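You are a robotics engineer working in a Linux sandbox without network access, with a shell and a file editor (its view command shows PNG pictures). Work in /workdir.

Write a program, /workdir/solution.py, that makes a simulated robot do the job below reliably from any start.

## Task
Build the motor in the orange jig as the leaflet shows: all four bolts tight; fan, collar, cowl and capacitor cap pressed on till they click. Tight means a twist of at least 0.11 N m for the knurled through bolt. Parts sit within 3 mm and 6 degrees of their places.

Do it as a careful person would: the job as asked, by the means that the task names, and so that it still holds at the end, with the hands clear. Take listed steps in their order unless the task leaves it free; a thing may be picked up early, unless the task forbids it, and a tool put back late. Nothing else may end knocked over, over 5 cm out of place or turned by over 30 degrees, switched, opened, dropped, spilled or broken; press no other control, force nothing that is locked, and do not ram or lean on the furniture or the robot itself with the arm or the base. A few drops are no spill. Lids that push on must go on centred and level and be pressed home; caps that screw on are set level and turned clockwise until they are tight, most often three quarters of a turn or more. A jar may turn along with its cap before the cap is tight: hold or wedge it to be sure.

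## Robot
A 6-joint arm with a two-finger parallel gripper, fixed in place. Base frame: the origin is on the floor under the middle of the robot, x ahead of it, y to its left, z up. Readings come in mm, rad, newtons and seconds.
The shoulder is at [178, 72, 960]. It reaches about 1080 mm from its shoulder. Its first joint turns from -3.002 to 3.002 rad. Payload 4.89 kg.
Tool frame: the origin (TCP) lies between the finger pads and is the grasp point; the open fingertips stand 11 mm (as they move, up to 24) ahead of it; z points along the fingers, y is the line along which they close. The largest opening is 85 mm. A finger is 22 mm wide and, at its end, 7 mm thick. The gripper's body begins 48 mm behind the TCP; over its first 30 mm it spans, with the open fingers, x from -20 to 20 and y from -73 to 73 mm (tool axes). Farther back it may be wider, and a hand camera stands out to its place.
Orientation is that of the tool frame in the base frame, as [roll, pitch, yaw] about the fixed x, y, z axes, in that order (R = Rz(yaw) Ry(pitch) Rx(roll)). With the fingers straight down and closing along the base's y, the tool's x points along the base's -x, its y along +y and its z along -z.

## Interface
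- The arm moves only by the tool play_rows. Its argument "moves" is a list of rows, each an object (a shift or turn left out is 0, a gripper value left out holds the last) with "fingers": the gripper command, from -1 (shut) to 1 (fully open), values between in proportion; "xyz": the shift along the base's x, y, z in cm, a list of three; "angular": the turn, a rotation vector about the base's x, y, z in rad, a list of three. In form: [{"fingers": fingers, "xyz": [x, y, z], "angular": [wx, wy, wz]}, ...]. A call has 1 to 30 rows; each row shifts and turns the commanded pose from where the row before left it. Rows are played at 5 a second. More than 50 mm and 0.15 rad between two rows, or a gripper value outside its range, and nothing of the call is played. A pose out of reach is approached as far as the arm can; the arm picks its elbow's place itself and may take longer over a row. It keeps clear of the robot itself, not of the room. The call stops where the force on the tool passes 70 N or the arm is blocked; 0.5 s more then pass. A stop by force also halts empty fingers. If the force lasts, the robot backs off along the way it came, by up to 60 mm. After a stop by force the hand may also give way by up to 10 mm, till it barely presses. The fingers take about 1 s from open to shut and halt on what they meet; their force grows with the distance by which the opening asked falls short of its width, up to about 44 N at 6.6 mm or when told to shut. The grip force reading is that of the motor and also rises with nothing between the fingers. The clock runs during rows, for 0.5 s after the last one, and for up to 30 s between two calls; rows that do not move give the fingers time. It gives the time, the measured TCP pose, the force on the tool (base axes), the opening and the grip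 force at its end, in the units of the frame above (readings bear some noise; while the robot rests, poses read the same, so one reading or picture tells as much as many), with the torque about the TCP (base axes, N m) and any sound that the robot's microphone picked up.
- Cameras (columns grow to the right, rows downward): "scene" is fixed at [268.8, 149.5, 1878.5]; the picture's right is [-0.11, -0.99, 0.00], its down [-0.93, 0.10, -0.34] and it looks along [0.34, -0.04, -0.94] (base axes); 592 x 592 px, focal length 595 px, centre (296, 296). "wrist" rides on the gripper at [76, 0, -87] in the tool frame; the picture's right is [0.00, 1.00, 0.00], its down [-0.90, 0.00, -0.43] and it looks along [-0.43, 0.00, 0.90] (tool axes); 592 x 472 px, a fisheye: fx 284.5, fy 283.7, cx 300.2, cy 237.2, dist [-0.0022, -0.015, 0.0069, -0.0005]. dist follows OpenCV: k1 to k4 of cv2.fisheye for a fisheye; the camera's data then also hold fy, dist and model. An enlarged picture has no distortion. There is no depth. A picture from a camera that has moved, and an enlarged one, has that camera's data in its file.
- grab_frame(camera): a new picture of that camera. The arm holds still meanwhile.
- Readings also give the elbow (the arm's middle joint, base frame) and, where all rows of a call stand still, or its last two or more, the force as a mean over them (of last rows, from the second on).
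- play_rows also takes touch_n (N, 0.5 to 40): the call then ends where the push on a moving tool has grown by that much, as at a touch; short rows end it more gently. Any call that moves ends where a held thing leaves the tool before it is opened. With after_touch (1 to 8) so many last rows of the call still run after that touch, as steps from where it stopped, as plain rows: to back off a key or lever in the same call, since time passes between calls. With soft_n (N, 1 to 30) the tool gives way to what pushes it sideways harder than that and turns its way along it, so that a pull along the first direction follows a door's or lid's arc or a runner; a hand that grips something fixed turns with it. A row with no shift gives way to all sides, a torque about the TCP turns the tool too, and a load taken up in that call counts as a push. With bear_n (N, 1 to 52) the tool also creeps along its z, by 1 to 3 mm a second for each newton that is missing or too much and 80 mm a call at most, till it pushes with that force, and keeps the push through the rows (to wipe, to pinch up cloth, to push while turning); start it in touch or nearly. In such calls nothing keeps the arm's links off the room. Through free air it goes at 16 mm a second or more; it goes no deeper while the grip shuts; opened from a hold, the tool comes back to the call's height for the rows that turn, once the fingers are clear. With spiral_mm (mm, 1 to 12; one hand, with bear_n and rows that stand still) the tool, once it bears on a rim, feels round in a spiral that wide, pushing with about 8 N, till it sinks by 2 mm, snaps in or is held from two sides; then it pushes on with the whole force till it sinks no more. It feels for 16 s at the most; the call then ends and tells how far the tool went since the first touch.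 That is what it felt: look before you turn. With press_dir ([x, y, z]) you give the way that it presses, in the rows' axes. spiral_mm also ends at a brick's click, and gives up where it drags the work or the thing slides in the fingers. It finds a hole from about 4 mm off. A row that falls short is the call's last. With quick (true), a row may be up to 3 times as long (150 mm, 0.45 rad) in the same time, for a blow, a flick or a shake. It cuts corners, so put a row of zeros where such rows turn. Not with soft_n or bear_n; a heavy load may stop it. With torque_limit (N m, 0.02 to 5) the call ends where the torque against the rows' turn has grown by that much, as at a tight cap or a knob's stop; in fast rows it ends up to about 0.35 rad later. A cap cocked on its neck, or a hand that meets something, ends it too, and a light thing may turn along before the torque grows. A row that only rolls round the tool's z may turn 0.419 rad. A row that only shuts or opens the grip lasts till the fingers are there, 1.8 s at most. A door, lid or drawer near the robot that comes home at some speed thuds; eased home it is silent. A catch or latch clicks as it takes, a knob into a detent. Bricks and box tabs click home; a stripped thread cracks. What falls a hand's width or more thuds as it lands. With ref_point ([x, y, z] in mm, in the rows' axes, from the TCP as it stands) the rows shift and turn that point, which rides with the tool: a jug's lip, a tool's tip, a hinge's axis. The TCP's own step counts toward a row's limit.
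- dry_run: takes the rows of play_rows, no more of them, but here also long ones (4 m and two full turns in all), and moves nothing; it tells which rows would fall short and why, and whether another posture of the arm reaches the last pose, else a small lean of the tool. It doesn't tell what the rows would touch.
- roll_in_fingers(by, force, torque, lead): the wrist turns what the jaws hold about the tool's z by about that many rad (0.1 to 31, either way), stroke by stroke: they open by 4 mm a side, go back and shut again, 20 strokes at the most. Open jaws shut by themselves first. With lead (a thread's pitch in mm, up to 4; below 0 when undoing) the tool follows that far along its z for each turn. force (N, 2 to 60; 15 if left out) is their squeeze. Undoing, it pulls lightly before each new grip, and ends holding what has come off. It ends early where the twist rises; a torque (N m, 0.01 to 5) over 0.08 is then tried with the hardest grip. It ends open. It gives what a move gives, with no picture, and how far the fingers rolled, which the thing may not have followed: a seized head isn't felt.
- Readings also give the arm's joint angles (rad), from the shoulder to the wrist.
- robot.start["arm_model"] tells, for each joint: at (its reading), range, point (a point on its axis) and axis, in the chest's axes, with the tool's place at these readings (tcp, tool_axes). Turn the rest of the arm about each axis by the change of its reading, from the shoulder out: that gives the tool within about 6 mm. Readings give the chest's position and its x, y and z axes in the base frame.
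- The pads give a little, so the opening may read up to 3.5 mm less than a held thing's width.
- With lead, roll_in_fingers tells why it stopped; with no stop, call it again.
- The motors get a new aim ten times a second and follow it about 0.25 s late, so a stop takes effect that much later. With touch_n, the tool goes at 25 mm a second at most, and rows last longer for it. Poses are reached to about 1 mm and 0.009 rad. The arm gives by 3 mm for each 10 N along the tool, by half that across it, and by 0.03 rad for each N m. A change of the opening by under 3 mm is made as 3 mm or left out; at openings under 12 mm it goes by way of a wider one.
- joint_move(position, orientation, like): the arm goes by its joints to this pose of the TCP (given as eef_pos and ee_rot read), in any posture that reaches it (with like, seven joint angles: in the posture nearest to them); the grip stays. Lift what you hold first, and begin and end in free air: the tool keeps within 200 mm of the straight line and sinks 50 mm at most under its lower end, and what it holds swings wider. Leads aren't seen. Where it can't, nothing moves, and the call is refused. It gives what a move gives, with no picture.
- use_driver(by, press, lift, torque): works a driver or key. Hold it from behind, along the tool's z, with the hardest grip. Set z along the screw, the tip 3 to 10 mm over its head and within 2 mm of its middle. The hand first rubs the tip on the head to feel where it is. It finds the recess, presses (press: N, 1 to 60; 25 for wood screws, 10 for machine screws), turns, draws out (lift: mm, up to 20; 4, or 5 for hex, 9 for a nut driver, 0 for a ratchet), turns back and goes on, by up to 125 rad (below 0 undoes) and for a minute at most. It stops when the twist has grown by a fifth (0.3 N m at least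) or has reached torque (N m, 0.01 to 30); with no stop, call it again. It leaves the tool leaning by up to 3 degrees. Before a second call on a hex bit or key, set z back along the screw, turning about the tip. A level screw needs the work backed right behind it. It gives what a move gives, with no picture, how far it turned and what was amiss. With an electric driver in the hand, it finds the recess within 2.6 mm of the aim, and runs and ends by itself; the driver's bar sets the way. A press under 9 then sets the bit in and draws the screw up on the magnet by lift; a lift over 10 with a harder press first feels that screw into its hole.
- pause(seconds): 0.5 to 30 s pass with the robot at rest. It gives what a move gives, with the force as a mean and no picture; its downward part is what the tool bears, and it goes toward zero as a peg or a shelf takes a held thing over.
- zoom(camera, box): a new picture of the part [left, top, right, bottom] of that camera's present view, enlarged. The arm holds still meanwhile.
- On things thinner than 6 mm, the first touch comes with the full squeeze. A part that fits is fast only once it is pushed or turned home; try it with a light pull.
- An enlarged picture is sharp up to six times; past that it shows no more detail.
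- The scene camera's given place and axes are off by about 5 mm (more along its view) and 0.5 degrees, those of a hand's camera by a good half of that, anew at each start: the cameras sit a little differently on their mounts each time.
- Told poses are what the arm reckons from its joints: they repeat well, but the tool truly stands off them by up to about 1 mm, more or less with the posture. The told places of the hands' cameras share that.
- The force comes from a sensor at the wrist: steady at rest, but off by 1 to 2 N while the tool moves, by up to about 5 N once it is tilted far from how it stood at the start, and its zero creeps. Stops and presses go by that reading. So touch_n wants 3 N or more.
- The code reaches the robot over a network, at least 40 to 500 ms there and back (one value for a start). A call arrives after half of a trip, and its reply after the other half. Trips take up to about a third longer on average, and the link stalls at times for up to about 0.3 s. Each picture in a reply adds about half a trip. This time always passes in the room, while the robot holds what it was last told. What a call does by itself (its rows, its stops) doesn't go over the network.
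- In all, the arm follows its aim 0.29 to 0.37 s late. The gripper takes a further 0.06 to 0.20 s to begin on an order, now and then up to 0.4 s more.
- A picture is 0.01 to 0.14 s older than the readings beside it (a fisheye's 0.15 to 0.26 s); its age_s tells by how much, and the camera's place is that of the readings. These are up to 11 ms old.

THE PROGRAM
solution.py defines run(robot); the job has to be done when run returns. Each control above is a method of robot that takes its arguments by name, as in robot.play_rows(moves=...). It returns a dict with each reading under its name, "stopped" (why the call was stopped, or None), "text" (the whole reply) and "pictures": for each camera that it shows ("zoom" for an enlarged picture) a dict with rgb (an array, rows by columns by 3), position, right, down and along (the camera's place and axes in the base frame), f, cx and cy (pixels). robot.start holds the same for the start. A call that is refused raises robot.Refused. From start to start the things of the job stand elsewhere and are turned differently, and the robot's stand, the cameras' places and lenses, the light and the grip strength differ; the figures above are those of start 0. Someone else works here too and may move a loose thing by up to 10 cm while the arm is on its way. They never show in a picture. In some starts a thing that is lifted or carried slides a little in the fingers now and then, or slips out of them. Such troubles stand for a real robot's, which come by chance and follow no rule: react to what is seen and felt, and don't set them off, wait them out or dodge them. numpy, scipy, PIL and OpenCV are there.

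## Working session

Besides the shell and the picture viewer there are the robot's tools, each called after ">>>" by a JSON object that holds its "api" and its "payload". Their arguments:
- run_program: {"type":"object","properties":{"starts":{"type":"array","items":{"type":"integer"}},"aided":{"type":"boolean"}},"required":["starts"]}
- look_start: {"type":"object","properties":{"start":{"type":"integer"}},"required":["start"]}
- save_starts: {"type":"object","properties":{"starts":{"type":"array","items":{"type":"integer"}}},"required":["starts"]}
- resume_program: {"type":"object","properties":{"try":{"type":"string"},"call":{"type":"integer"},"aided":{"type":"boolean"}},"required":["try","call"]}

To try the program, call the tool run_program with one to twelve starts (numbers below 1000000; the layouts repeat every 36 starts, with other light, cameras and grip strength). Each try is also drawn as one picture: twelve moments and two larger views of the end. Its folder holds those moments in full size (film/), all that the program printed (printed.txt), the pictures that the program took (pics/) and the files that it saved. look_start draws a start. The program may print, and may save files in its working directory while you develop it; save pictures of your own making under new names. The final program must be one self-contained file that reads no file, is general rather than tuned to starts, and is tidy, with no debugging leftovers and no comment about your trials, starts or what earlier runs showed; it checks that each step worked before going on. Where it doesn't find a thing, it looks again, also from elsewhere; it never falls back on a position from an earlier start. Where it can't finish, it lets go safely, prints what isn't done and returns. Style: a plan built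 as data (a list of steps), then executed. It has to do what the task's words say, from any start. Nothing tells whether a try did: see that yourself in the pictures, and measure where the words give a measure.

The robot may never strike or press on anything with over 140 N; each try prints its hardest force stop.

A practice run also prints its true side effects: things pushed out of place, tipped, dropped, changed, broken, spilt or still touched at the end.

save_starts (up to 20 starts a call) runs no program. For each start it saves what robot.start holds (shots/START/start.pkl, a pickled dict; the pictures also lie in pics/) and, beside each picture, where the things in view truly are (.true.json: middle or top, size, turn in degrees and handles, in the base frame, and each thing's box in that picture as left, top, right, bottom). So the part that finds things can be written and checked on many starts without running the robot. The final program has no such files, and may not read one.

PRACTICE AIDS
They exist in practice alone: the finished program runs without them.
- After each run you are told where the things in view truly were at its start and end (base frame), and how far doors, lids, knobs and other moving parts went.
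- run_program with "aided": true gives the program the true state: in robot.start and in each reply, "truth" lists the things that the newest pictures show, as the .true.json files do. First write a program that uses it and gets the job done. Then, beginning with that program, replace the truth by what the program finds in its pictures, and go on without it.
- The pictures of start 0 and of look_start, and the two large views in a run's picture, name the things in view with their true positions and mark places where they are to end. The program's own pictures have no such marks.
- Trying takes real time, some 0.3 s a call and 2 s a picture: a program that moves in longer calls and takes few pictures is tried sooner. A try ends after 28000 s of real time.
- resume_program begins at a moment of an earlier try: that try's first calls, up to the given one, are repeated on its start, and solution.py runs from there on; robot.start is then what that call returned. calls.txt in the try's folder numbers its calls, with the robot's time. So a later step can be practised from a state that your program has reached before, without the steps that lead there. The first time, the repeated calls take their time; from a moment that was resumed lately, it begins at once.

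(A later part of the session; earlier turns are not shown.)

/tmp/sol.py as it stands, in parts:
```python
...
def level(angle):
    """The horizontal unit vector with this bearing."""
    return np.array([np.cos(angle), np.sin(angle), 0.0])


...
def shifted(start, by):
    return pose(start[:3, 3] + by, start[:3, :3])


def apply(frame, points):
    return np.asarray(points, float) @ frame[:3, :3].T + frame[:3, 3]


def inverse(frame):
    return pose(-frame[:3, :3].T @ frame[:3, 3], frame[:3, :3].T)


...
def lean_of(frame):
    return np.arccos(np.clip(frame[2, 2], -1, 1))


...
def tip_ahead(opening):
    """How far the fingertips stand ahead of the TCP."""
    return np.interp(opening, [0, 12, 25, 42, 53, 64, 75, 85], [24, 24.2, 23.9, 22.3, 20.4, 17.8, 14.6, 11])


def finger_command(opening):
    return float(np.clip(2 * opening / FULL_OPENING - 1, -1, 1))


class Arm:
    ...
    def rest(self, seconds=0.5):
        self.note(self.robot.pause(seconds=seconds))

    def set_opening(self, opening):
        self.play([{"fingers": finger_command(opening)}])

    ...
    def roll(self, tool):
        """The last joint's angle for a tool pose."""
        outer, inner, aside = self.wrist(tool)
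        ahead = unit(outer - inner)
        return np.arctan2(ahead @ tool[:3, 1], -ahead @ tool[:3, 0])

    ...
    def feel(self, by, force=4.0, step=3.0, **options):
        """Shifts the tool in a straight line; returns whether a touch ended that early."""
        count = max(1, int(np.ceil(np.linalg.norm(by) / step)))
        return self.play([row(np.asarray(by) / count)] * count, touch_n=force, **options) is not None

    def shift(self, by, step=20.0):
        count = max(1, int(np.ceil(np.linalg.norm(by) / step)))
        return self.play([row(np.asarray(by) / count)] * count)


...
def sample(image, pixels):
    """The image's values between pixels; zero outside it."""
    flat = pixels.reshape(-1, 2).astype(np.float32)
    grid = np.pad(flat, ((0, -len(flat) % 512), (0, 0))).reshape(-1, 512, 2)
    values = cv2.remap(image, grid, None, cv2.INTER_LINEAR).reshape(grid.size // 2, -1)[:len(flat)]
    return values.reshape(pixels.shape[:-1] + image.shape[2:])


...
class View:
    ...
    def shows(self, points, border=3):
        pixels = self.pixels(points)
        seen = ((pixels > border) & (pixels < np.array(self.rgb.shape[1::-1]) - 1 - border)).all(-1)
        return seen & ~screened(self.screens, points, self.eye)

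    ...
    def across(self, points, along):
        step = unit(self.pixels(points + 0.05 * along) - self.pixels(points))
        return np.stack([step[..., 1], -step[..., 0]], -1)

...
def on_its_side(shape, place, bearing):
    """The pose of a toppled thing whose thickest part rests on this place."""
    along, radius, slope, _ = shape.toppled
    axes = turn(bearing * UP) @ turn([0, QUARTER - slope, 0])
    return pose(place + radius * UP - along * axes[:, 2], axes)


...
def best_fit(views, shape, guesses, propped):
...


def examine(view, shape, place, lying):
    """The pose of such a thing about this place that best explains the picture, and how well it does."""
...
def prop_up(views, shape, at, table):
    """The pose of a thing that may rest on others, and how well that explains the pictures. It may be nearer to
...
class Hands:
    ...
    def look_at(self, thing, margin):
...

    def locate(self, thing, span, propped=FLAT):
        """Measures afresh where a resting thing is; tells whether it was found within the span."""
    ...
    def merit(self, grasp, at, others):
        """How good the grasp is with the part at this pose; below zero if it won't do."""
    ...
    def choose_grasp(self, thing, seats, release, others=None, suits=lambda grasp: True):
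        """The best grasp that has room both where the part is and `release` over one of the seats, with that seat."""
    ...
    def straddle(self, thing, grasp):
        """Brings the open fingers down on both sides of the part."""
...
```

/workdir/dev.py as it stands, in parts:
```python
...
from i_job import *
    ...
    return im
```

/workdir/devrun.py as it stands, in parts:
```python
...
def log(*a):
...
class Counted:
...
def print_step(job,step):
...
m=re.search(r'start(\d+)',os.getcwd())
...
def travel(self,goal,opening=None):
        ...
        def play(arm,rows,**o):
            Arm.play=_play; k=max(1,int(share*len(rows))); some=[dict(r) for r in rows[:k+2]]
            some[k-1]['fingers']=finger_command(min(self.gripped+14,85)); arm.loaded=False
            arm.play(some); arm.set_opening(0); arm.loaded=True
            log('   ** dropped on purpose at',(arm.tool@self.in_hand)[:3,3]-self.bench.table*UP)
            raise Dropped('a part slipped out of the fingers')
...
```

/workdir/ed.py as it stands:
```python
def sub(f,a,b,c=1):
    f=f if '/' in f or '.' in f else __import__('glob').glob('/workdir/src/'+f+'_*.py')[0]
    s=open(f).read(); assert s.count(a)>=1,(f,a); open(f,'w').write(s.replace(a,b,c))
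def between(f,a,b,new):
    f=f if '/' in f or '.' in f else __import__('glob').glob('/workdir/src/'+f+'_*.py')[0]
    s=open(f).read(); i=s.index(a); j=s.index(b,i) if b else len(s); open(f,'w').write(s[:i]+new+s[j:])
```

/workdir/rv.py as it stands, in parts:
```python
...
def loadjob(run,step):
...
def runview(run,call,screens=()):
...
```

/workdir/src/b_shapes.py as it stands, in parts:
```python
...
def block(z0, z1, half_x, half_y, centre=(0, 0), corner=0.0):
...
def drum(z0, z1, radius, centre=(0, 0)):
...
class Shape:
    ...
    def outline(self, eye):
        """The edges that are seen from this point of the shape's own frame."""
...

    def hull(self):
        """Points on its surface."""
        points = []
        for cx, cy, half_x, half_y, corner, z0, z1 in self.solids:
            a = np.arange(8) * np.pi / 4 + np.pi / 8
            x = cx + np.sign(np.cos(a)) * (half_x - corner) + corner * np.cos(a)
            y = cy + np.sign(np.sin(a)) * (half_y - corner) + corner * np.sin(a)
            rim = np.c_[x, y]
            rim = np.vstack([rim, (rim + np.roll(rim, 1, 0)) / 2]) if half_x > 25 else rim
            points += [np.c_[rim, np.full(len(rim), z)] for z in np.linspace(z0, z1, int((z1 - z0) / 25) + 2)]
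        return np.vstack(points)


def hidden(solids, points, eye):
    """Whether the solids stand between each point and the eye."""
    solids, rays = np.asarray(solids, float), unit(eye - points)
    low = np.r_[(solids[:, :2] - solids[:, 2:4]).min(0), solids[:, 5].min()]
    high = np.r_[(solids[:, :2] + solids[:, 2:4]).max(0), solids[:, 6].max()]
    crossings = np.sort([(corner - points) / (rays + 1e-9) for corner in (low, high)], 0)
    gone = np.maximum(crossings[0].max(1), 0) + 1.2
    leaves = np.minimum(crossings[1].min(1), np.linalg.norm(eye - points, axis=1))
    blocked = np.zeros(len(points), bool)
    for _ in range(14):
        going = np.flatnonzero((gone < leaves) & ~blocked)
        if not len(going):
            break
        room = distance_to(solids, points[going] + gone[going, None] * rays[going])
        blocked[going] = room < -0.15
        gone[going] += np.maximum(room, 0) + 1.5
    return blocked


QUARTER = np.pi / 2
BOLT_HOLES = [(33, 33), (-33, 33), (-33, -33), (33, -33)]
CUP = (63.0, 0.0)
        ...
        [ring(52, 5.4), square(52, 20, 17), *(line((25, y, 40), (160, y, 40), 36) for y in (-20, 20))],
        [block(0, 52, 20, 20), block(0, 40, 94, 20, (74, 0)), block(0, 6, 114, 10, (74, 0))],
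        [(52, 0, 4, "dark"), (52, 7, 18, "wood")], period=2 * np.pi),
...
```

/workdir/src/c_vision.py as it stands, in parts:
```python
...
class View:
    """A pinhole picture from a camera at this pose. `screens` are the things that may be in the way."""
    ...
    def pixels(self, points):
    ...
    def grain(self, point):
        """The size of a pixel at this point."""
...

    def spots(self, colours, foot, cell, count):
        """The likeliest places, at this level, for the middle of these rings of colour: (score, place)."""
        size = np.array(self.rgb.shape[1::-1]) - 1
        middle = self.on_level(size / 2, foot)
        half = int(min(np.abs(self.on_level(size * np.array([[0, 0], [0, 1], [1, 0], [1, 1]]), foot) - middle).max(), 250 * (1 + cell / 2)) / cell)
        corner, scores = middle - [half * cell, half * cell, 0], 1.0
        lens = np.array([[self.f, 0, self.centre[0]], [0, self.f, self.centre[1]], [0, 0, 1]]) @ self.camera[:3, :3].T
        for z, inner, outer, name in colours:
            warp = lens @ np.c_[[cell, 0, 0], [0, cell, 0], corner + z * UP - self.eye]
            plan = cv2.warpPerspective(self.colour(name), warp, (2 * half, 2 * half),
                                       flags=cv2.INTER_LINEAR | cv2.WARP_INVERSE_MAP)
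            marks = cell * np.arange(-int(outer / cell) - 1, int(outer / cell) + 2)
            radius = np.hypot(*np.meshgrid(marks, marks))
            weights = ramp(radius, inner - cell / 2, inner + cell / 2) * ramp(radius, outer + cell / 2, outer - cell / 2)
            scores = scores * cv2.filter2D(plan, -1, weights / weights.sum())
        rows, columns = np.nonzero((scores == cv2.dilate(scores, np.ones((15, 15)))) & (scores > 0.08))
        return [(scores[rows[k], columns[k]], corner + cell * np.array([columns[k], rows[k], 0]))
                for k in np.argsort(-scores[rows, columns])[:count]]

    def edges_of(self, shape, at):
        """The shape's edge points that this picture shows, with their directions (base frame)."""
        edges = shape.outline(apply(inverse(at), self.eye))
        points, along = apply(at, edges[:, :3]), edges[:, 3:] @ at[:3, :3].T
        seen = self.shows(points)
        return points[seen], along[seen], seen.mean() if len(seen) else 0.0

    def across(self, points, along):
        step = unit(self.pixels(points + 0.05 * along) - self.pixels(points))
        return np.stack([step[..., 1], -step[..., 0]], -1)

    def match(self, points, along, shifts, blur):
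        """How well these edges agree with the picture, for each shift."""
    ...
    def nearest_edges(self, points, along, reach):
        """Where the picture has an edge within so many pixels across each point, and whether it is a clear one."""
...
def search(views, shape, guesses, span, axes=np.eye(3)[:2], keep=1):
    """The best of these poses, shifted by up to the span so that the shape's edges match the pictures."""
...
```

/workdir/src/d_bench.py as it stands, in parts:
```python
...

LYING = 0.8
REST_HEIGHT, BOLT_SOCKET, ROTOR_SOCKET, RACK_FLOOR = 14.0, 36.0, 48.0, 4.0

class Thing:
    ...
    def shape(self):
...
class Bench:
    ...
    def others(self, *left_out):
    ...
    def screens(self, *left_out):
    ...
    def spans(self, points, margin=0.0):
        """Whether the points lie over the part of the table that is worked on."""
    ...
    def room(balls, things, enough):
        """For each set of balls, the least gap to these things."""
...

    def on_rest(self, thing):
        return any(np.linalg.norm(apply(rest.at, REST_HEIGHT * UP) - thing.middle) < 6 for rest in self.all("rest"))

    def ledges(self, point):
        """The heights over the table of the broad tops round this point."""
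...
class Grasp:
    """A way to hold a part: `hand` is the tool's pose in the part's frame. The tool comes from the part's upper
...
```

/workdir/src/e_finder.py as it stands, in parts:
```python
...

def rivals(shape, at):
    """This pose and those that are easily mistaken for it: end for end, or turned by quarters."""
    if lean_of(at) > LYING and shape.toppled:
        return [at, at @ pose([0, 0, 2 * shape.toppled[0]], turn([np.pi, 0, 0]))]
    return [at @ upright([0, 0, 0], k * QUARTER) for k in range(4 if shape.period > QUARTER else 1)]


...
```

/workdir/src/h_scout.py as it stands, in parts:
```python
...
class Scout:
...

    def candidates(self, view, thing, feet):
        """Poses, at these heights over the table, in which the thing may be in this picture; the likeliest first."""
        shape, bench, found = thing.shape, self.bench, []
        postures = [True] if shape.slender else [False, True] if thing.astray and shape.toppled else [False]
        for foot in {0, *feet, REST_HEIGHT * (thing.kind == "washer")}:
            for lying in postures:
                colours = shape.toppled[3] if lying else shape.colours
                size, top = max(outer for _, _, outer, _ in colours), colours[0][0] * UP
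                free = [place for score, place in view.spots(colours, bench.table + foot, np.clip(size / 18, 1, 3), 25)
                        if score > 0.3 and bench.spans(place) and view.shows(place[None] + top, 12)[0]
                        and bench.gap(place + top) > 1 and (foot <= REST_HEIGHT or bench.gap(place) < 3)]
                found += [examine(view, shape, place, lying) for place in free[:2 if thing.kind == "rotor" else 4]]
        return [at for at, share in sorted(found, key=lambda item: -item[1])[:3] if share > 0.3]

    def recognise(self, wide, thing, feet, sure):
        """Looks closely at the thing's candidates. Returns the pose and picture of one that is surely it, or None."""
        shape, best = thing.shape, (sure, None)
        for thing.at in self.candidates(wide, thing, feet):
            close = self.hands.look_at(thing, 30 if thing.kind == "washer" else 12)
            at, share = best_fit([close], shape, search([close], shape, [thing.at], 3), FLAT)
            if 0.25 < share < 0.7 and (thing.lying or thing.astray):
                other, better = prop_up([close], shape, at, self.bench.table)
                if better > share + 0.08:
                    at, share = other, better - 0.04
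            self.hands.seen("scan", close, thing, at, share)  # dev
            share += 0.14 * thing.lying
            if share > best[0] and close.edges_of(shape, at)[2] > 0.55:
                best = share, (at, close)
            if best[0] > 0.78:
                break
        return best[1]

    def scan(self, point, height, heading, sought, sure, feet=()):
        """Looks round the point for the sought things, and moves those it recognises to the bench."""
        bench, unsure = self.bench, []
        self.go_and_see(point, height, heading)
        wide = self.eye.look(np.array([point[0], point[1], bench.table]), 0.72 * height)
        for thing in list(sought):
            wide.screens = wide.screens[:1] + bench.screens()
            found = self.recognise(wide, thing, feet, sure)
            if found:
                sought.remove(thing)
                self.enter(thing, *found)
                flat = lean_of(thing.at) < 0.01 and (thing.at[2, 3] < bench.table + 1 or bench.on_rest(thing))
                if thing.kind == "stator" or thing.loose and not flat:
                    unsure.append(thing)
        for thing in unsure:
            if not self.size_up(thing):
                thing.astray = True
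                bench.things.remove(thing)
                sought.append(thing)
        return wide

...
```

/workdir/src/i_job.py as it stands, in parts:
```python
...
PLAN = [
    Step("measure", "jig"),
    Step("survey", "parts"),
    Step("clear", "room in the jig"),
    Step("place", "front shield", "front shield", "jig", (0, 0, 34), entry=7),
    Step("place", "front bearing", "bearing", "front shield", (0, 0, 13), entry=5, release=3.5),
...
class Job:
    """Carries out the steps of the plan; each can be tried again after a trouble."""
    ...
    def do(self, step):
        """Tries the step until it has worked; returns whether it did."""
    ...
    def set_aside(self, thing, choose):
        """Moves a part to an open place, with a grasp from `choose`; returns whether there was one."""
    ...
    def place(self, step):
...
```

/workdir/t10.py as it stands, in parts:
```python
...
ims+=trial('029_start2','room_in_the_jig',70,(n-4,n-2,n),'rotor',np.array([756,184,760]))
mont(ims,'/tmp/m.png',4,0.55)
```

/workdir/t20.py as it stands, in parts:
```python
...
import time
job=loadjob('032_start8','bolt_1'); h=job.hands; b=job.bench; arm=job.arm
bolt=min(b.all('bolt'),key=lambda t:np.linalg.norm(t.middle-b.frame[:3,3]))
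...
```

>>> {"api": "run_program", "payload": {"starts": [48]}}

```text
start 48: the program crashed; ended at 160 s after 106 calls; force stops 1, the hardest at 70 N; side effects: none; picture: runs/034_start48/film.png
truly, at the start (base frame, mm): front end shield middle [405.0, 464.0, 749.0], turned 33.0 degrees; ball bearing middle [811.0, 212.0, 744.0], turned 20.0 degrees; teal motor stator middle [464.0, 631.0, 777.0], turned 13.0 degrees; motor rotor middle [616.0, 434.0, 760.0], turned -33.0 degrees; brass spacer sleeve middle [643.0, 89.0, 749.0], turned -50.0 degrees; ball bearing middle [857.0, 487.0, 744.0], turned -86.0 degrees; red fibre washer middle [687.0, 158.0, 755.0], turned -68.0 degrees; rear end shield middle [255.0, 628.0, 750.0], turned -128.0 degrees; white run capacitor middle [741.0, 260.0, 767.0], turned 178.0 degrees; knurled through bolt middle [747.0, 399.0, 790.0], turned -45.0 degrees; knurled through bolt middle [769.0, 376.0, 790.0], turned -45.0 degrees; knurled through bolt middle [792.0, 354.0, 790.0], turned -45.0 degrees; knurled through bolt middle [814.0, 331.0, 790.0], turned -45.0 degrees; white cooling fan middle [530.0, 305.0, 751.0], turned 82.0 degrees; black fan collar middle [789.0, 459.0, 744.0], turned -3.0 degrees; teal fan cowl middle [166.0, 736.0, 769.0], turned 126.0 degrees
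truly, at the end (base frame, mm): front end shield middle [405.0, 464.0, 749.0], turned 33.0 degrees; ball bearing middle [811.0, 212.0, 744.0], turned 20.0 degrees; teal motor stator middle [464.0, 631.0, 777.0], turned 13.0 degrees; motor rotor middle [616.0, 434.0, 760.0], turned -33.0 degrees; brass spacer sleeve middle [643.0, 89.0, 749.0], turned -50.0 degrees; ball bearing middle [857.0, 487.0, 744.0], turned -86.0 degrees; red fibre washer middle [784.0, 107.0, 741.0], turned -83.0 degrees; rear end shield middle [255.0, 628.0, 750.0], turned -128.0 degrees; white run capacitor middle [741.0, 260.0, 767.0], turned 178.0 degrees; knurled through bolt middle [747.0, 399.0, 790.0], turned -45.0 degrees; knurled through bolt middle [769.0, 376.0, 790.0], turned -45.0 degrees; knurled through bolt middle [792.0, 354.0, 790.0], turned -45.0 degrees; knurled through bolt middle [814.0, 331.0, 790.0], turned -45.0 degrees; white cooling fan middle [530.0, 305.0, 751.0], turned 82.0 degrees; black fan collar middle [789.0, 459.0, 744.0], turned -3.0 degrees; teal fan cowl middle [166.0, 736.0, 769.0], turned 126.0 degrees
Traceback (most recent call last):
  File "solution.py", line 24, in run
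    h.rise(15); log('LIFTED',name,arm.opening)
    ~~~~~~^^^^
  File "/workdir/src/g_hands.py", line 88, in rise
    self.arm.follow([[self.within_reach(shifted(self.arm.tool, by * UP))]], step=15)
    ~~~~~~~~~~~~~~~^^^^^^^^^^^^^^^^^^^^^^^^^^^^^^^^^^^^^^^^^^^^^^^^^^^^^^^^^^^^^^^^^
  File "/workdir/src/a_arm.py", line 199, in follow
    raise Trouble("the arm was stopped on its way: " + stopped)
a_arm.Trouble: the arm was stopped on its way: stopped in row 2: the held thing left the tool; the commanded pose is now the measured one
```

```bash
cd /workdir && awk '/TRY/{p=1} p' runs/034_start48/log.txt | grep -B2 'SHUT' | grep -v 'locate\|^--' | cut -c1-100 ; grep LIFTED runs/034_start48/log.txt | tr '\n' ';'
```

```text
      #92 146s play_ {'touch_n': 3} [784.1 105.6 762.8] F [-0.5, -0.3, 0.1] w 33.5 {'stopped in row 
      #93 147s play_  [783.4 105.5 765.4] F [-2.9, -0.3, 3.4] w 0.0 {'stops so far': '1, the hardest
SHUT touch 0.0 25.76 [-2.9 -0.3  3.4]
      #104 158s play_ {'touch_n': 3} [784.3 106.7 762.7] F [-0.4, 0.4, 0.0] w 32.8 {'stops so far': 
      #105 159s play_  [784.1 106.9 765.3] F [-1.0, 1.6, 5.8] w 0.0 {'stops so far': '1, the hardest
SHUT touch 0.0 25.66 [-1.   1.6  5.8]
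LIFTED touch 0.0;
```

```bash
cd /workdir && grep '#9[0-4] \|#10[3-6] ' runs/034_start48/log.txt | cut -c1-260; grep -n 'stops so far' runs/034_start48/log.txt | head -2 | cut -c1-300;  grep -B2 'stops so far' runs/032_start12/log.txt | head -3 | cut -c1-300
```

```text
   #90 locate washer: moved [-0.38  0.05  0.17] [-0. -0. -0.] share 0.72 at [783.9 105.8   0.1] 
      #91 144s play_ {'touch_n': 7} [783.8 105.6 765.7] F [-0.4, 0.2, -0.3] w 33.5  
      #92 146s play_ {'touch_n': 3} [784.1 105.6 762.8] F [-0.5, -0.3, 0.1] w 33.5 {'stopped in row 4': "the force on the tool changed by as much as was asked; the commanded pose now lies on the row's line, as far along as the tool got"} stopped in row 4: the 
      #93 147s play_  [783.4 105.5 765.4] F [-2.9, -0.3, 3.4] w 0.0 {'stops so far': '1, the hardest at 70 N', 'stopped in row 1': 'the force on the tool passed its limit at 70 N (the readings are from after the stop); the commanded pose is now the measured on
      #94 148s play_  [783.9 105.8 779.4] F [-0.2, 0.4, -0.6] w 0.0 {'stops so far': '1, the hardest at 70 N'} 
      #103 156s play_ {'touch_n': 7} [784.2 106.6 765.4] F [-0.3, 1.0, -0.4] w 32.8 {'stops so far': '1, the hardest at 70 N'} 
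      #104 158s play_ {'touch_n': 3} [784.3 106.7 762.7] F [-0.4, 0.4, 0.0] w 32.8 {'stops so far': '1, the hardest at 70 N', 'stopped in row 4': "the force on the tool changed by as much as was asked; the commanded pose now lies on the row's line, as far alon
      #105 159s play_  [784.1 106.9 765.3] F [-1.0, 1.6, 5.8] w 0.0 {'stops so far': '1, the hardest at 70 N'} 
      #106 160s play_  [783.9 107.  777.7] F [-0.1, 0.6, -0.7] w 0.0 {'stops so far': '1, the hardest at 70 N', 'stopped in row 2': 'the held thing left the tool; the commanded pose is now the measured one'} stopped in row 2: the held thing left the tool; the 
94:      #93 147s play_  [783.4 105.5 765.4] F [-2.9, -0.3, 3.4] w 0.0 {'stops so far': '1, the hardest at 70 N', 'stopped in row 1': 'the force on the tool passed its limit at 70 N (the readings are from after the stop); the commanded pose is now the measured one'} stopped in row 1: the force on th
96:      #94 148s play_  [783.9 105.8 779.4] F [-0.2, 0.4, -0.6] w 0.0 {'stops so far': '1, the hardest at 70 N'} 
      #302 486s play_ {'touch_n': 7} [539.8 386.3 768.7] F [0.3, 0.4, 0.6] w 32.9  
      #303 488s play_ {'touch_n': 3} [539.9 386.3 765.9] F [0.1, -0.2, 1.1] w 32.9 {'stopped in row 4': "the force on the tool changed by as much as was asked; the commanded pose now lies on the row's line, as far along as the tool got"} stopped in row 4: the force on the tool changed by as much as 
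      #304 489s play_  [541.4 386.6 768.6] F [3.1, -0.6, 5.6] w 15.9 {'stops so far': '1, the hardest at 70 N', 'stopped in row 1': 'the force on the tool passed its limit at 70 N (the readings are from after the stop); the commanded pose is now the measured one'} stopped in row 1: the force on the 
```

```bash
cd /workdir && cat > exp1.py <<'E'
import os,sys; os.environ['OPENBLAS_NUM_THREADS']='1'; sys.path.insert(0,'/workdir')
from devrun import *
from i_job import *
def run(robot):
    job=Job(Counted(robot))
    for s in PLAN[:2]: print_step(job,s); job.do(s)
    h,arm,b=job.hands,job.arm,job.bench; w=b.one('washer')
    job.set_aside(w,lambda t,p,r:h.choose_grasp(t,p,4.5)); assert w.at[2,3]<b.table+2
    for pitch,n,steps in [(0,0,(26.5,23)),(0,0,(26,22)),(0,4,(26.5,23)),(0,10,(26.5,23)),(0,10,(26,21)),(0,10,(26,22,0)),(0,20,(26,22)),(0,20,(0,)),(0,6,(0,)),(.15,0,(26,22)),(.15,8,(26,22)),(.4,0,(26,22)),(.4,8,(26,22)),(.4,8,(0,)),(.7,0,(26,22)),(.7,5,(0,))]:
      try:
        log('TRY',pitch,n,steps)
        gs=[]
        for az in TURNS:
            g=Grasp(az,pitch,24,1.5)
            if pitch:
                cs=apply(g.hand,[[x,0,tip_ahead(24)] for x in(-11,11)]); c=cs[cs[:,2].argmin()]; g.hand=shifted(g.hand,-c*[1,1,0]*.85)
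            gs.append(g)
        g=max(gs,key=lambda g:h.merit(g,w.at,b.others(w)))
        h.straddle(w,g)
        arm.feel(-4*UP,3,1)
        for o in steps:
            if n: arm.play([row()]*2+[{'fingers':finger_command(o)}]+[row()]*2,bear_n=n,press_dir=[0,0,-1])
            else: arm.set_opening(o)
        r=(arm.opening,arm.place[2]-b.table,arm.force[2],arm.reply['grasp_force'])
        arm.shift(15*UP,5); arm.rest(1)
        v=h.look_at(w,20); cv2.imwrite(f'e_{arm.robot.n}.jpg',v.rgb[:,:,::-1])
        arm.shift(3*UP); o1=arm.opening
        held=not h.locate(w,4); arm.set_opening(0); o2=arm.opening
        log('RESULT',pitch,n,steps,np.round(r,1),'lifted',o1,held,'then shut',o2)
        if arm.opening>15: arm.feel(-20*UP,4,2)
        arm.set_opening(33); arm.shift(60*UP); h.locate(w,15)
      except Exception as e: log('RESULT exc',pitch,n,steps,e); arm.shift(60*UP); h.locate(w,25)
E
cp exp1.py solution.py
```

```text
(no output)
```

>>> {"api": "run_program", "payload": {"starts": [48], "aided": true}}

```text
start 48: the program ran to its end; ended at 440 s after 362 calls; force stops 2, the hardest at 83 N; side effects: none; picture: runs/035_start48/film.png
truly, at the start (base frame, mm): front end shield middle [405.0, 464.0, 749.0], turned 33.0 degrees; ball bearing middle [811.0, 212.0, 744.0], turned 20.0 degrees; teal motor stator middle [464.0, 631.0, 777.0], turned 13.0 degrees; motor rotor middle [616.0, 434.0, 760.0], turned -33.0 degrees; brass spacer sleeve middle [643.0, 89.0, 749.0], turned -50.0 degrees; ball bearing middle [857.0, 487.0, 744.0], turned -86.0 degrees; red fibre washer middle [687.0, 158.0, 755.0], turned -68.0 degrees; rear end shield middle [255.0, 628.0, 750.0], turned -128.0 degrees; white run capacitor middle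 [741.0, 260.0, 767.0], turned 178.0 degrees; knurled through bolt middle [747.0, 399.0, 790.0], turned -45.0 degrees; knurled through bolt middle [769.0, 376.0, 790.0], turned -45.0 degrees; knurled through bolt middle [792.0, 354.0, 790.0], turned -45.0 degrees; knurled through bolt middle [814.0, 331.0, 790.0], turned -45.0 degrees; white cooling fan middle [530.0, 305.0, 751.0], turned 82.0 degrees; black fan collar middle [789.0, 459.0, 744.0], turned -3.0 degrees; teal fan cowl middle [166.0, 736.0, 769.0], turned 126.0 degrees
truly, at the end (base frame, mm): front end shield middle [405.0, 464.0, 749.0], turned 33.0 degrees; ball bearing middle [811.0, 212.0, 744.0], turned 20.0 degrees; teal motor stator middle [464.0, 631.0, 777.0], turned 13.0 degrees; motor rotor middle [616.0, 434.0, 760.0], turned -33.0 degrees; brass spacer sleeve middle [643.0, 89.0, 749.0], turned -50.0 degrees; ball bearing middle [857.0, 487.0, 744.0], turned -86.0 degrees; red fibre washer middle [788.0, 99.0, 741.0], turned -74.0 degrees; rear end shield middle [255.0, 628.0, 750.0], turned -128.0 degrees; white run capacitor middle [741.0, 260.0, 767.0], turned 178.0 degrees; knurled through bolt middle [747.0, 399.0, 790.0], turned -45.0 degrees; knurled through bolt middle [769.0, 376.0, 790.0], turned -45.0 degrees; knurled through bolt middle [792.0, 354.0, 790.0], turned -45.0 degrees; knurled through bolt middle [814.0, 331.0, 790.0], turned -45.0 degrees; white cooling fan middle [530.0, 305.0, 751.0], turned 82.0 degrees; black fan collar middle [789.0, 459.0, 744.0], turned -3.0 degrees; teal fan cowl middle [166.0, 736.0, 769.0], turned 126.0 degrees
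```

```bash
cd /workdir && grep RESULT runs/035_start48/log.txt | cut -c1-150
```

```text
RESULT 0 0 (26.5, 23) [22.7 25.2  4.4  0.1] lifted 22.7 False then shut 0.0
RESULT 0 0 (26, 22) [22.  25.4  4.9  0.1] lifted 22.0 False then shut 0.0
RESULT 0 4 (26.5, 23) [22.7 25.2  2.6  0.4] lifted 22.7 False then shut 0.0
RESULT 0 10 (26.5, 23) [23.8 23.8  9.9  1.8] lifted 23.8 True then shut 0.0
RESULT 0 10 (26, 21) [20.9 25.5  4.1  0. ] lifted 20.9 False then shut 0.0
RESULT 0 10 (26, 22, 0) [ 0.  25.9 10.2 24.8] lifted 0.0 False then shut 0.0
RESULT 0 20 (26, 22) [22.7 25.   4.4  0. ] lifted 22.3 False then shut 0.0
RESULT 0 20 (0,) [ 0.  25.5 20.5 24.7] lifted 0.0 False then shut 0.0
RESULT 0 6 (0,) [ 0.  25.6  4.8 25. ] lifted 0.0 True then shut 0.0
RESULT 0.15 0 (26, 22) [15.5 28.5  4.5  2. ] lifted 22.0 False then shut 0.0
RESULT 0.15 8 (26, 22) [23.  25.3  9.5  6.2] lifted 23.0 True then shut 23.0
RESULT 0.4 0 (26, 22) [23.  26.5  3.1  2.3] lifted 23.0 True then shut 23.0
RESULT 0.4 8 (26, 22) [23.  26.4  0.1  2.9] lifted 23.0 True then shut 23.0
RESULT 0.4 8 (0,) [23.  26.4  8.4 34.4] lifted 23.0 True then shut 23.0
RESULT 0.7 0 (26, 22) [23.  25.4  1.9  3.8] lifted 23.0 True then shut 23.0
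RESULT 0.7 5 (0,) [23.  25.6  4.5 34.5] lifted 23.0 True then shut 23.0
```

```bash
cd /workdir
cat > t21.py <<'E'
from rv import *
import c_vision
run='032_start8'
job=loadjob(run,'bolt_1'); h=job.hands; b=job.bench
bolt=min(b.all('bolt'),key=lambda t:np.linalg.norm(t.middle-b.frame[:3,3])); b.things.remove(bolt)
tip=np.array([691.5,431.5,b.table+2.4]); mid=np.array([646,439,745.]); d=np.arctan2(*(mid-tip)[1::-1])
at=on_its_side(bolt.shape,np.r_[tip[:2],b.table]+86.3*level(d),d)
old=View.edges_of
def thin(self,shape,at):
    p,a,s=old(self,shape,at)
    if lean_of(at)>.8 and len(p):
        k=np.unique(np.round(self.pixels(p)*self.grain(at[:3,3])/1.5),axis=0,return_index=True)[1]; p,a=p[k],a[k]
    return p,a,s
ims=[]
for call in (285,287,289,291):
    v=runview(run,call,b.screens())
    for f in (old,thin):
        View.edges_of=f
        a,s=best_fit([v],bolt.shape,search([v],bolt.shape,[at],3),FLAT)
        p,al,sh=v.edges_of(bolt.shape,a)
        print(call,f.__name__,round(s,2),len(p),round(sh,2),'match',[round(float(v.match(p,al,np.zeros((1,3)),bl)[0]),2) for bl in (1,2,3)],(a-at)[:3,3].round(1),'grain %.2f'%v.grain(a[:3,3]))
    px,n,clear=v.nearest_edges(p,al,2); miss=np.abs(((v.pixels(p)-px)*n).sum(1))
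    im=cv2.resize(v.rgb[:,:,::-1],None,fx=1.5,fy=1.5)
    for q,ok in zip(v.pixels(p),clear&(miss<.8)): cv2.circle(im,tuple(int(x) for x in (q+.5)*1.5),2,(0,255,0) if ok else (0,0,255),-1)
    ims.append(im)
cv2.imwrite('/tmp/m.png',np.hstack([ims[1],ims[3]]))
E
python3 t21.py
```

```text
285 edges_of 0.39 166 1.0 match [0.26, 0.3, 0.29] [-0.2 -0.1 -0. ] grain 0.24
285 thin 0.43 94 1.0 match [0.37, 0.43, 0.45] [ 0. -0. -0.] grain 0.24
287 edges_of 0.6 163 1.0 match [0.28, 0.29, 0.31] [-0.2 -0.5  0. ] grain 0.25
287 thin 0.7 111 1.0 match [0.36, 0.37, 0.37] [-0.2 -0.5  0. ] grain 0.25
289 edges_of 0.42 156 1.0 match [0.21, 0.25, 0.27] [-0.5 -0.6 -0. ] grain 0.23
289 thin 0.49 90 1.0 match [0.34, 0.4, 0.41] [-0.7 -2.  -0. ] grain 0.23
291 edges_of 0.5 158 1.0 match [0.26, 0.24, 0.24] [-0.6 -0.3  0. ] grain 0.26
291 thin 0.55 103 1.0 match [0.35, 0.32, 0.32] [-0.5 -0.2  0. ] grain 0.26
```

View /tmp/m.png

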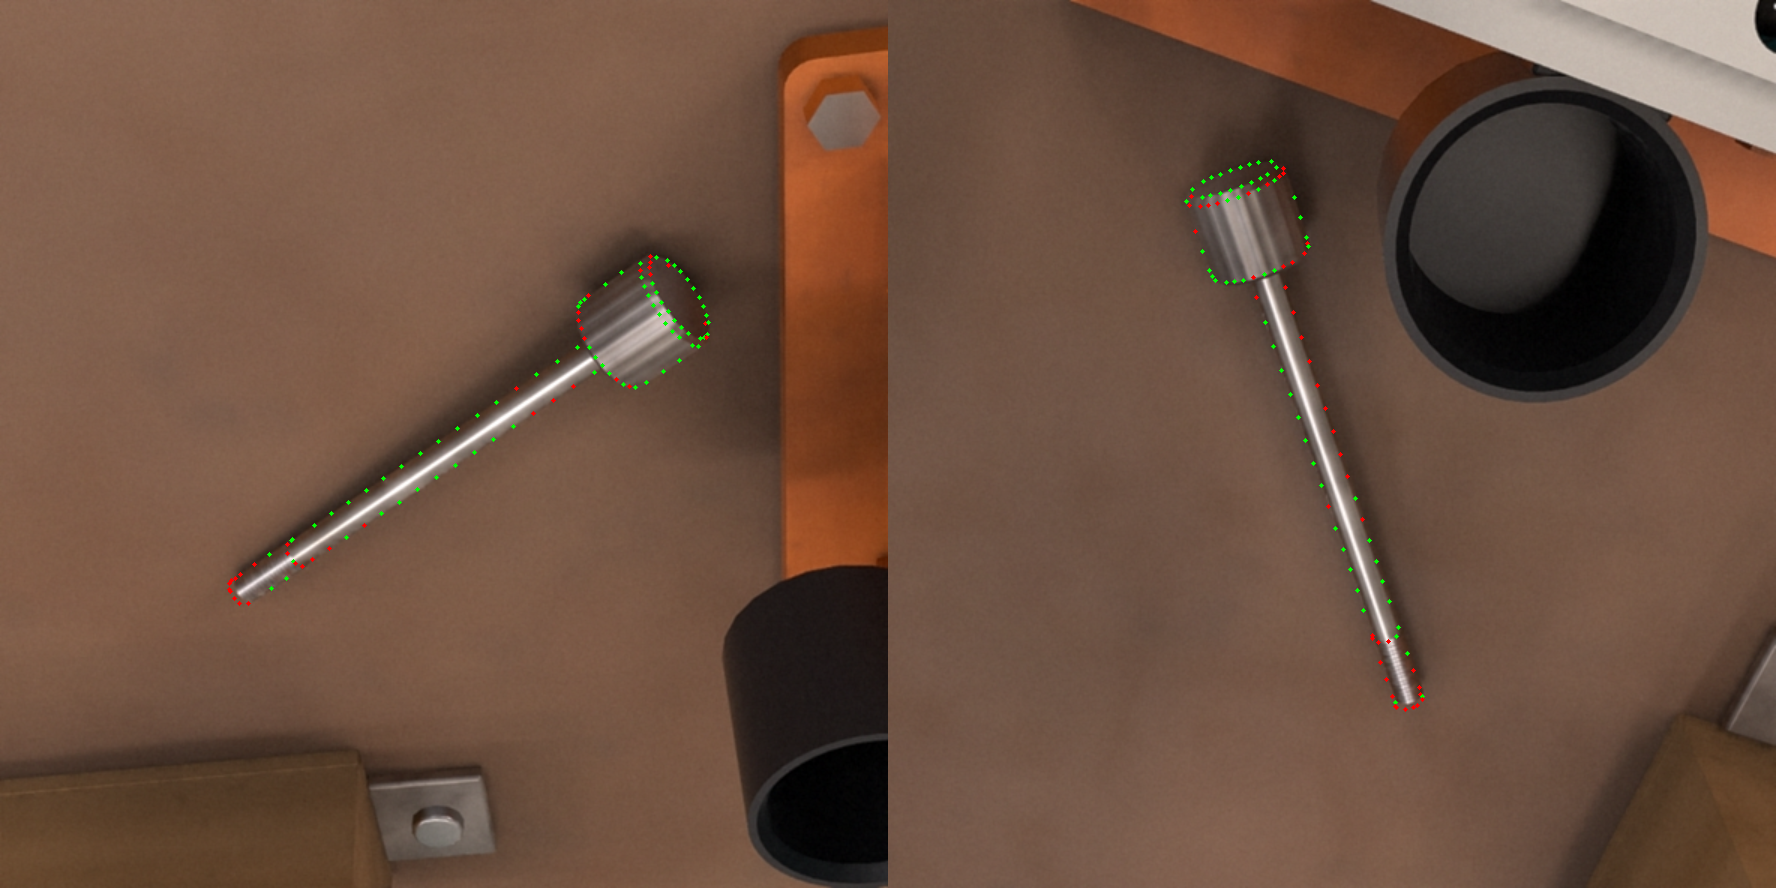

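```bash
cd /workdir && python3 - <<'E'
from ed import *
# shapes: surface of a solid
between('b','    def hull(self):','def hidden(','''    def hull(self):
        return np.vstack([surface(solid) for solid in self.solids])


def surface(solid):
    """Points on the surface of a block or drum."""
    cx, cy, half_x, half_y, corner, z0, z1 = solid
    a = np.arange(8) * np.pi / 4 + np.pi / 8
    rim = np.c_[cx + np.sign(np.cos(a)) * (half_x - corner) + corner * np.cos(a),
                cy + np.sign(np.sin(a)) * (half_y - corner) + corner * np.sin(a)]
    rim = np.vstack([rim, (rim + np.roll(rim, 1, 0)) / 2]) if half_x > 25 else rim
    return np.vstack([np.c_[rim, np.full(len(rim), z)] for z in np.linspace(z0, z1, int((z1 - z0) / 25) + 2)])


''')
sub('b','QUARTER = np.pi / 2\n','QUARTER, LYING = np.pi / 2, 0.8\n')
sub('d','LYING = 0.8\n','')
sub('b','[block(0, 52, 20, 20), block(0, 40, 94, 20, (74, 0)), block(0, 6, 114, 10, (74, 0))]','[block(0, 52, 20, 20), block(0, 40, 94, 20, (74, 0)), block(0, 6, 116, 11, (74, 0))]')
sub('c','''    def spots(self, colours, foot, cell, count):
        """The likeliest places, at this level, for the middle of these rings of colour: (score, place)."""
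''','''    def unexplained(self, name, near):
        """How far each pixel has this colour without showing one of the screens, which are about so near."""
        bare = np.ones(self.rgb.shape[:2], np.float32)
        for frame, solids in self.screens[1:]:
            for solid in solids:
                cv2.fillConvexPoly(bare, cv2.convexHull(self.pixels(apply(frame, surface(solid))).astype(np.int32)), 0)
        return self.colour(name) * cv2.erode(bare, np.ones((int(6 / self.grain(near)) + 1,) * 2))

    def spots(self, colours, foot, cell, count, apart=False):
        """The likeliest places, at this level, for the middle of these rings of colour: (score, place).
        With `apart`, the innermost colour counts only beside the screens."""
''')
sub('c','''        for z, inner, outer, name in colours:
''','''        for k, (z, inner, outer, name) in enumerate(colours):
            image = self.unexplained(name, middle) if apart and not k else self.colour(name)
''')
sub('c','''            plan = cv2.warpPerspective(self.colour(name), warp, (2 * half, 2 * half),
                                       flags=cv2.INTER_LINEAR | cv2.WARP_INVERSE_MAP)
''','''            plan = cv2.warpPerspective(image, warp, (2 * half, 2 * half), flags=cv2.INTER_LINEAR | cv2.WARP_INVERSE_MAP)
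''')
between('c','    def edges_of(self, shape, at):','    def across(','''    def edges_of(self, shape, at):
        """The shape's edge points that this picture shows, their directions (base frame) and their share of all.
        The rings of a lying shape are seen edge on; of their points that fall together only one counts."""
        edges = shape.outline(apply(inverse(at), self.eye))
        if lean_of(at) > LYING:
            cells = np.round(self.pixels(apply(at, edges[:, :3])) * self.grain(at[:3, 3]) / 1.5) @ [1, 1e4]
            edges = edges[np.sort(np.unique(cells, return_index=True)[1])]
        points, along = apply(at, edges[:, :3]), edges[:, 3:] @ at[:3, :3].T
        seen = self.shows(points)
        return points[seen], along[seen], seen.mean() if len(seen) else 0.0

''')
sub('e','''def rivals(shape, at):''','''def likeness(view, shape, at, share):
    """How sure it is that the picture shows such a thing there. The edges of a lying one tell less, so its colour
    must also be seen along its axis."""
    if lean_of(at) < LYING or not shape.toppled:
        return share
    axis = apply(at, np.linspace(2, shape.height - 2, 16)[:, None] * UP)
    colour = cv2.blur(view.unexplained(shape.toppled[3][0][3], axis[8]), (3, 3))
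    colour = cv2.dilate(colour, np.ones((int(4 / view.grain(axis[8])) + 1,) * 2))
    return share + 0.35 * (sample(colour, view.pixels(axis)) > 0.5).mean() - 0.15


def rivals(shape, at):''')
E
cat > t22.py <<'E'
from rv import *
import sys
for d in sorted(glob.glob('runs/032_start*')):
    run=d[5:]; job=loadjob(run,'room_in_the_jig'); b=job.bench; r=b.one('rotor')
    for l in open(d+'/log.txt'):
        if l.startswith('== room'): break
        m=re.match(r'\s+#(\d+) (scan|size) rotor.*share (\S+) at \[(.*?)\]',l)
        if m and m.group(2)=='scan':
            p=np.array(m.group(4).split(),float)+b.table*UP
            if np.linalg.norm(p-r.at[:3,3])<25:
                v=runview(run,int(m.group(1)),b.screens(r)); a,s=best_fit([v],r.shape,search([v],r.shape,[r.at],3),FLAT)
                print(run,m.group(1),'old',m.group(3),'new %.2f like %.2f'%(s,likeness(v,r.shape,a,s)),'lean %.2f'%lean_of(r.at),(a-r.at)[:3,3].round(1))
            else: print(run,m.group(1),'false',m.group(3))
E
python3 t22.py
```

```text
032_start10 51 false 0.33
032_start10 52 false 0.18
032_start10 66 false 0.34
032_start10 71 false 0.20
032_start10 72 false 0.15
032_start10 78 false 0.15
032_start10 85 old 0.55 new 0.55 like 0.75 lean 1.57 [0.3 0.2 0. ]
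032_start12 31 old 0.56 new 0.59 like 0.79 lean 1.57 [ 0.3 -0.2  0. ]
032_start12 32 false 0.27
032_start13 27 old 0.60 new 0.62 like 0.65 lean 1.27 [-0.5 -0.   0. ]
032_start14 28 old 0.77 new 0.85 like 1.05 lean 1.57 [-0.1 -0.1  0. ]
032_start15 28 old 0.60 new 0.59 like 0.72 lean 1.57 [ 0.1 -0.3  0. ]
032_start17 28 false 0.25
032_start17 29 false 0.21
032_start17 48 false 0.27
032_start17 49 false 0.32
032_start17 58 false 0.22
032_start17 59 false 0.30
032_start17 67 false 0.36
032_start17 68 false 0.18
032_start17 77 false 0.30
032_start17 84 old 0.71 new 0.77 like 0.97 lean 1.57 [-0.2  0.3  0. ]
032_start18 24 false 0.21
032_start18 25 false 0.18
032_start18 38 false 0.24
032_start18 39 false 0.16
032_start18 52 false 0.16
032_start18 53 false 0.19
032_start18 56 old 0.64 new 0.62 like 0.69 lean 1.57 [0.  1.7 0. ]
032_start19 31 old 0.64 new 0.63 like 0.78 lean 1.57 [0.2 0.  0. ]
032_start2 27 false 0.24
032_start2 47 false 0.18
032_start2 63 false 0.18
032_start2 64 false 0.16
032_start2 74 old 0.55 new 0.60 like 0.80 lean 1.57 [-2.  1.  0.]
032_start4 26 old 0.59 new 0.64 like 0.77 lean 1.57 [-0.  -0.4 -0. ]
032_start4 27 false 0.42
032_start6 29 old 0.58 new 0.66 like 0.60 lean 1.57 [ 0.6 -0.   0. ]
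032_start8 29 false 0.30
032_start8 30 false 0.25
032_start8 47 false 0.13
032_start8 59 false 0.36
032_start8 65 false 0.24
032_start8 66 false 0.14
032_start8 70 old 0.71 new 0.73 like 0.91 lean 1.57 [0.1 0.6 0. ]
```

```bash
cd /workdir && python3 - <<'E'
from ed import *
between('c','    def unexplained(','    def spots(','''    def bare(self, near):
        """Which pixels show none of the known things, these being about as far off as that point."""
        bare = np.ones(self.rgb.shape[:2], np.float32)
        for frame, solids in self.screens[1:]:
            for solid in solids:
                cv2.fillConvexPoly(bare, cv2.convexHull(self.pixels(apply(frame, surface(solid))).astype(np.int32)), 0)
        return cv2.erode(bare, np.ones((int(6 / self.grain(near)) + 1,) * 2))

''')
sub('c','image = self.unexplained(name, middle) if apart and not k else self.colour(name)','image = self.colour(name) * (self.bare(middle) if apart and not k else 1)')
sub('c','counts only beside the screens','counts only beside the known things')
between('e','    colour = cv2.blur(view.unexplained','def rivals(','''    colour = cv2.blur(view.colour(shape.toppled[3][0][3]), (3, 3))
    colour = cv2.dilate(colour, np.ones((int(4 / view.grain(axis[8])) + 1,) * 2))
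    coloured, bare = (sample(image, view.pixels(axis)) > 0.5 for image in (colour, view.bare(axis[8])))
    return share + (coloured * (0.2 + 0.15 * bare)).mean() - 0.15


''')
between('h','    def candidates(','    def scan(','''    def candidates(self, view, thing, feet):
        """Poses, at these heights over the table, in which the thing may be in this picture; the likeliest first."""
        shape, bench, found = thing.shape, self.bench, []
        postures = [True] if shape.slender else [False, True] if thing.astray and shape.toppled else [False]
        for foot in {0, *feet, REST_HEIGHT * (thing.kind == "washer")}:
            for lying in postures:
                colours = shape.toppled[3] if lying else shape.colours
                size, top = max(outer for _, _, outer, _ in colours), colours[0][0] * UP
                apart = thing.astray and not foot
                spots = view.spots(colours, bench.table + foot, np.clip(size / 18, 1, 3), 25, apart)
                free = [place for score, place in spots if score > (0.15 if apart else 0.3) and bench.spans(place)
                        and view.shows(place[None] + top, 12)[0] and bench.gap(place + top) > 1
                        and (foot not in feet or bench.gap(place) < 3)]
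                for place in free[:2 if thing.kind == "rotor" else 4]:
                    at, share = examine(view, shape, place, lying)
                    found.append((likeness(view, shape, at, share) - 0.15 * (foot in feet), at))
        return [at for worth, at in sorted(found, key=lambda item: -item[0])[:3] if worth > 0.3]

    def recognise(self, wide, thing, feet, sure):
        """Looks closely at the thing's candidates. Returns the pose and picture of one that is surely it, or None."""
        shape, best = thing.shape, (sure, None)
        for thing.at in self.candidates(wide, thing, feet):
            close = self.hands.look_at(thing, 30 if thing.kind == "washer" else 12)
            at, share = best_fit([close], shape, search([close], shape, [thing.at], 3), FLAT)
            worth = likeness(close, shape, at, share)
            if 0.2 < worth < 0.78 and (thing.lying or thing.astray):
                other, share = prop_up([close], shape, at, self.bench.table)
                if likeness(close, shape, other, share) > worth + 0.08:
                    at, worth = other, likeness(close, shape, other, share) - 0.04
            self.hands.seen("scan", close, thing, at, worth)  # dev
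            if worth > best[0] and close.edges_of(shape, at)[2] > 0.5 and self.bench.admits(shape, at):
                best = worth, (at, close)
            if best[0] > 0.75:
                break
        return best[1]

''')
sub('d','''    def on_rest(self, thing):''','''    def admits(self, shape, at):
        """Whether such a thing can be there without passing through the others."""
        hull = apply(at, shape.hull())
        return self.room(np.c_[hull, np.zeros(len(hull))], self.things, 1) > -4

    def on_rest(self, thing):''')
E
python3 t22.py | grep -v false | awk '{print $1,$4,$6,$8}' | tr '\n' ';'
cat > t23.py <<'E'
"""offline: candidates in the wide views of a recovery"""
from rv import *
import sys,time
def go(run,step,kind,true,n=5):
    job=loadjob(run,step); b=job.bench; sc=job.scout
    t=min([t for t in b.all(kind) if t.loose],key=lambda t:np.linalg.norm(t.middle-b.frame[:3,3])); b.things.remove(t); t.astray=True
    L=open(f'runs/{run}/log.txt').read(); L=L[L.index('dropped on purpose'):]
    drop=np.array(re.search(r'\[(.*?)\]',L).group(1).split(),float)+b.table*UP
    first=int(re.search(r'#(\d+)',L).group(1))
    named=set(int(x) for x in re.findall(r'#(\d+) (?:scan|size|locate)',L))
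    zooms=[int(l.split()[0]) for l in open(f'runs/{run}/calls.txt') if 'zoom' in l]
    for c in [z for z in zooms if z>first and z not in named][:n]:
        v=runview(run,c,b.screens()); t0=time.time()
        out=[]
        for at in sc.candidates(v,t,b.ledges(drop)):
            a,s=best_fit([v],t.shape,[at],FLAT)
            out.append('%.2f d%.0f z%.0f%s%s'%(likeness(v,t.shape,a,s),np.linalg.norm(apply(at,[0,0,t.shape.height/2])-true),at[2,3]-b.table,' L'*(lean_of(at)>.8) if lean_of(at)>.8 else '','' if b.admits(t.shape,at) else ' X'))
        print(run,c,'sees',v.shows(np.array([true],float))[0],out,'%.1fs'%(time.time()-t0))
go('032_start8','bolt_1','bolt',[646,439,745])
go('032_start4','sleeve','sleeve',[685,562,749],1)
go('032_start14','sleeve','sleeve',[549,514,749],1)
go('032_start6','capacitor','capacitor',[569,476,755],2)
go('032_start2','rotor','rotor',[516,446,760],5)
E
python3 t23.py
```

```text
032_start10 0.55 0.55 0.75;032_start12 0.56 0.59 0.79;032_start13 0.60 0.62 0.74;032_start14 0.77 0.85 1.05;032_start15 0.60 0.59 0.72;032_start17 0.71 0.77 0.97;032_start18 0.64 0.62 0.77;032_start19 0.64 0.63 0.78;032_start2 0.55 0.60 0.80;032_start4 0.59 0.64 0.80;032_start6 0.58 0.66 0.75;032_start8 0.71 0.73 0.92;Traceback (most recent call last):
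  File "/workdir/t23.py", line 19, in <module>
    go('032_start8','bolt_1','bolt',[646,439,745])
    ~~^^^^^^^^^^^^^^^^^^^^^^^^^^^^^^^^^^^^^^^^^^^^
  File "/workdir/t23.py", line 17, in go
    out.append('%.2f d%.0f z%.0f%s%s'%(likeness(v,t.shape,a,s),np.linalg.norm(apply(at,[0,0,t.shape.height/2])-true),at[2,3]-b.table,' L'*(lean_of(at)>.8) if lean_of(at)>.8 else '','' if b.admits(t.shape,at) else ' X'))
                                                                                                                                     ~~~~^^~~~~~~~~~~~~~~~
TypeError: can't multiply sequence by non-int of type 'numpy.bool'
```

```bash
cd /workdir && sed -i "s/' L'\*(lean_of(at)>.8) if/' L' if/" t23.py && python3 t23.py
```

```text
032_start8 232 sees True ['0.75 d1 z2 L', '0.69 d132 z112 L', '0.61 d138 z120 L'] 12.7s
032_start8 237 sees True ['0.87 d1 z2 L', '0.68 d269 z54 L X', '0.58 d231 z2 L'] 5.6s
032_start8 242 sees True ['0.83 d1 z2 L', '0.72 d229 z2 L', '0.66 d97 z8 L X'] 11.4s
032_start8 247 sees True ['0.83 d1 z2 L', '0.59 d100 z8 L X', '0.66 d295 z54 L X'] 10.0s
032_start8 251 sees False ['0.56 d198 z115 L', '0.50 d162 z112 L X', '0.49 d202 z120 L'] 9.0s
032_start4 193 sees True ['0.79 d1 z-0', '0.80 d3 z8 L', '0.75 d222 z48 L'] 1.5s
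032_start14 172 sees True ['0.89 d2 z8 L', '0.81 d1 z0', '0.83 d226 z48 L'] 2.8s
032_start6 346 sees True ['0.54 d22 z13 L', '0.42 d249 z12 L', '0.42 d21 z0'] 3.5s
032_start6 351 sees True ['0.87 d3 z13 L', '0.54 d263 z12 L', '0.37 d248 z12 L'] 3.8s
032_start2 161 sees True ['0.43 d252 z20 L', '0.33 d62 z20 L'] 12.1s
032_start2 166 sees True ['0.32 d260 z20 L'] 15.4s
032_start2 171 sees True ['0.50 d55 z20 L', '0.31 d293 z20 L'] 11.0s
032_start2 175 sees True [] 8.0s
032_start2 177 sees True ['0.45 d36 z20 L X', '0.33 d54 z20 L'] 6.2s
```

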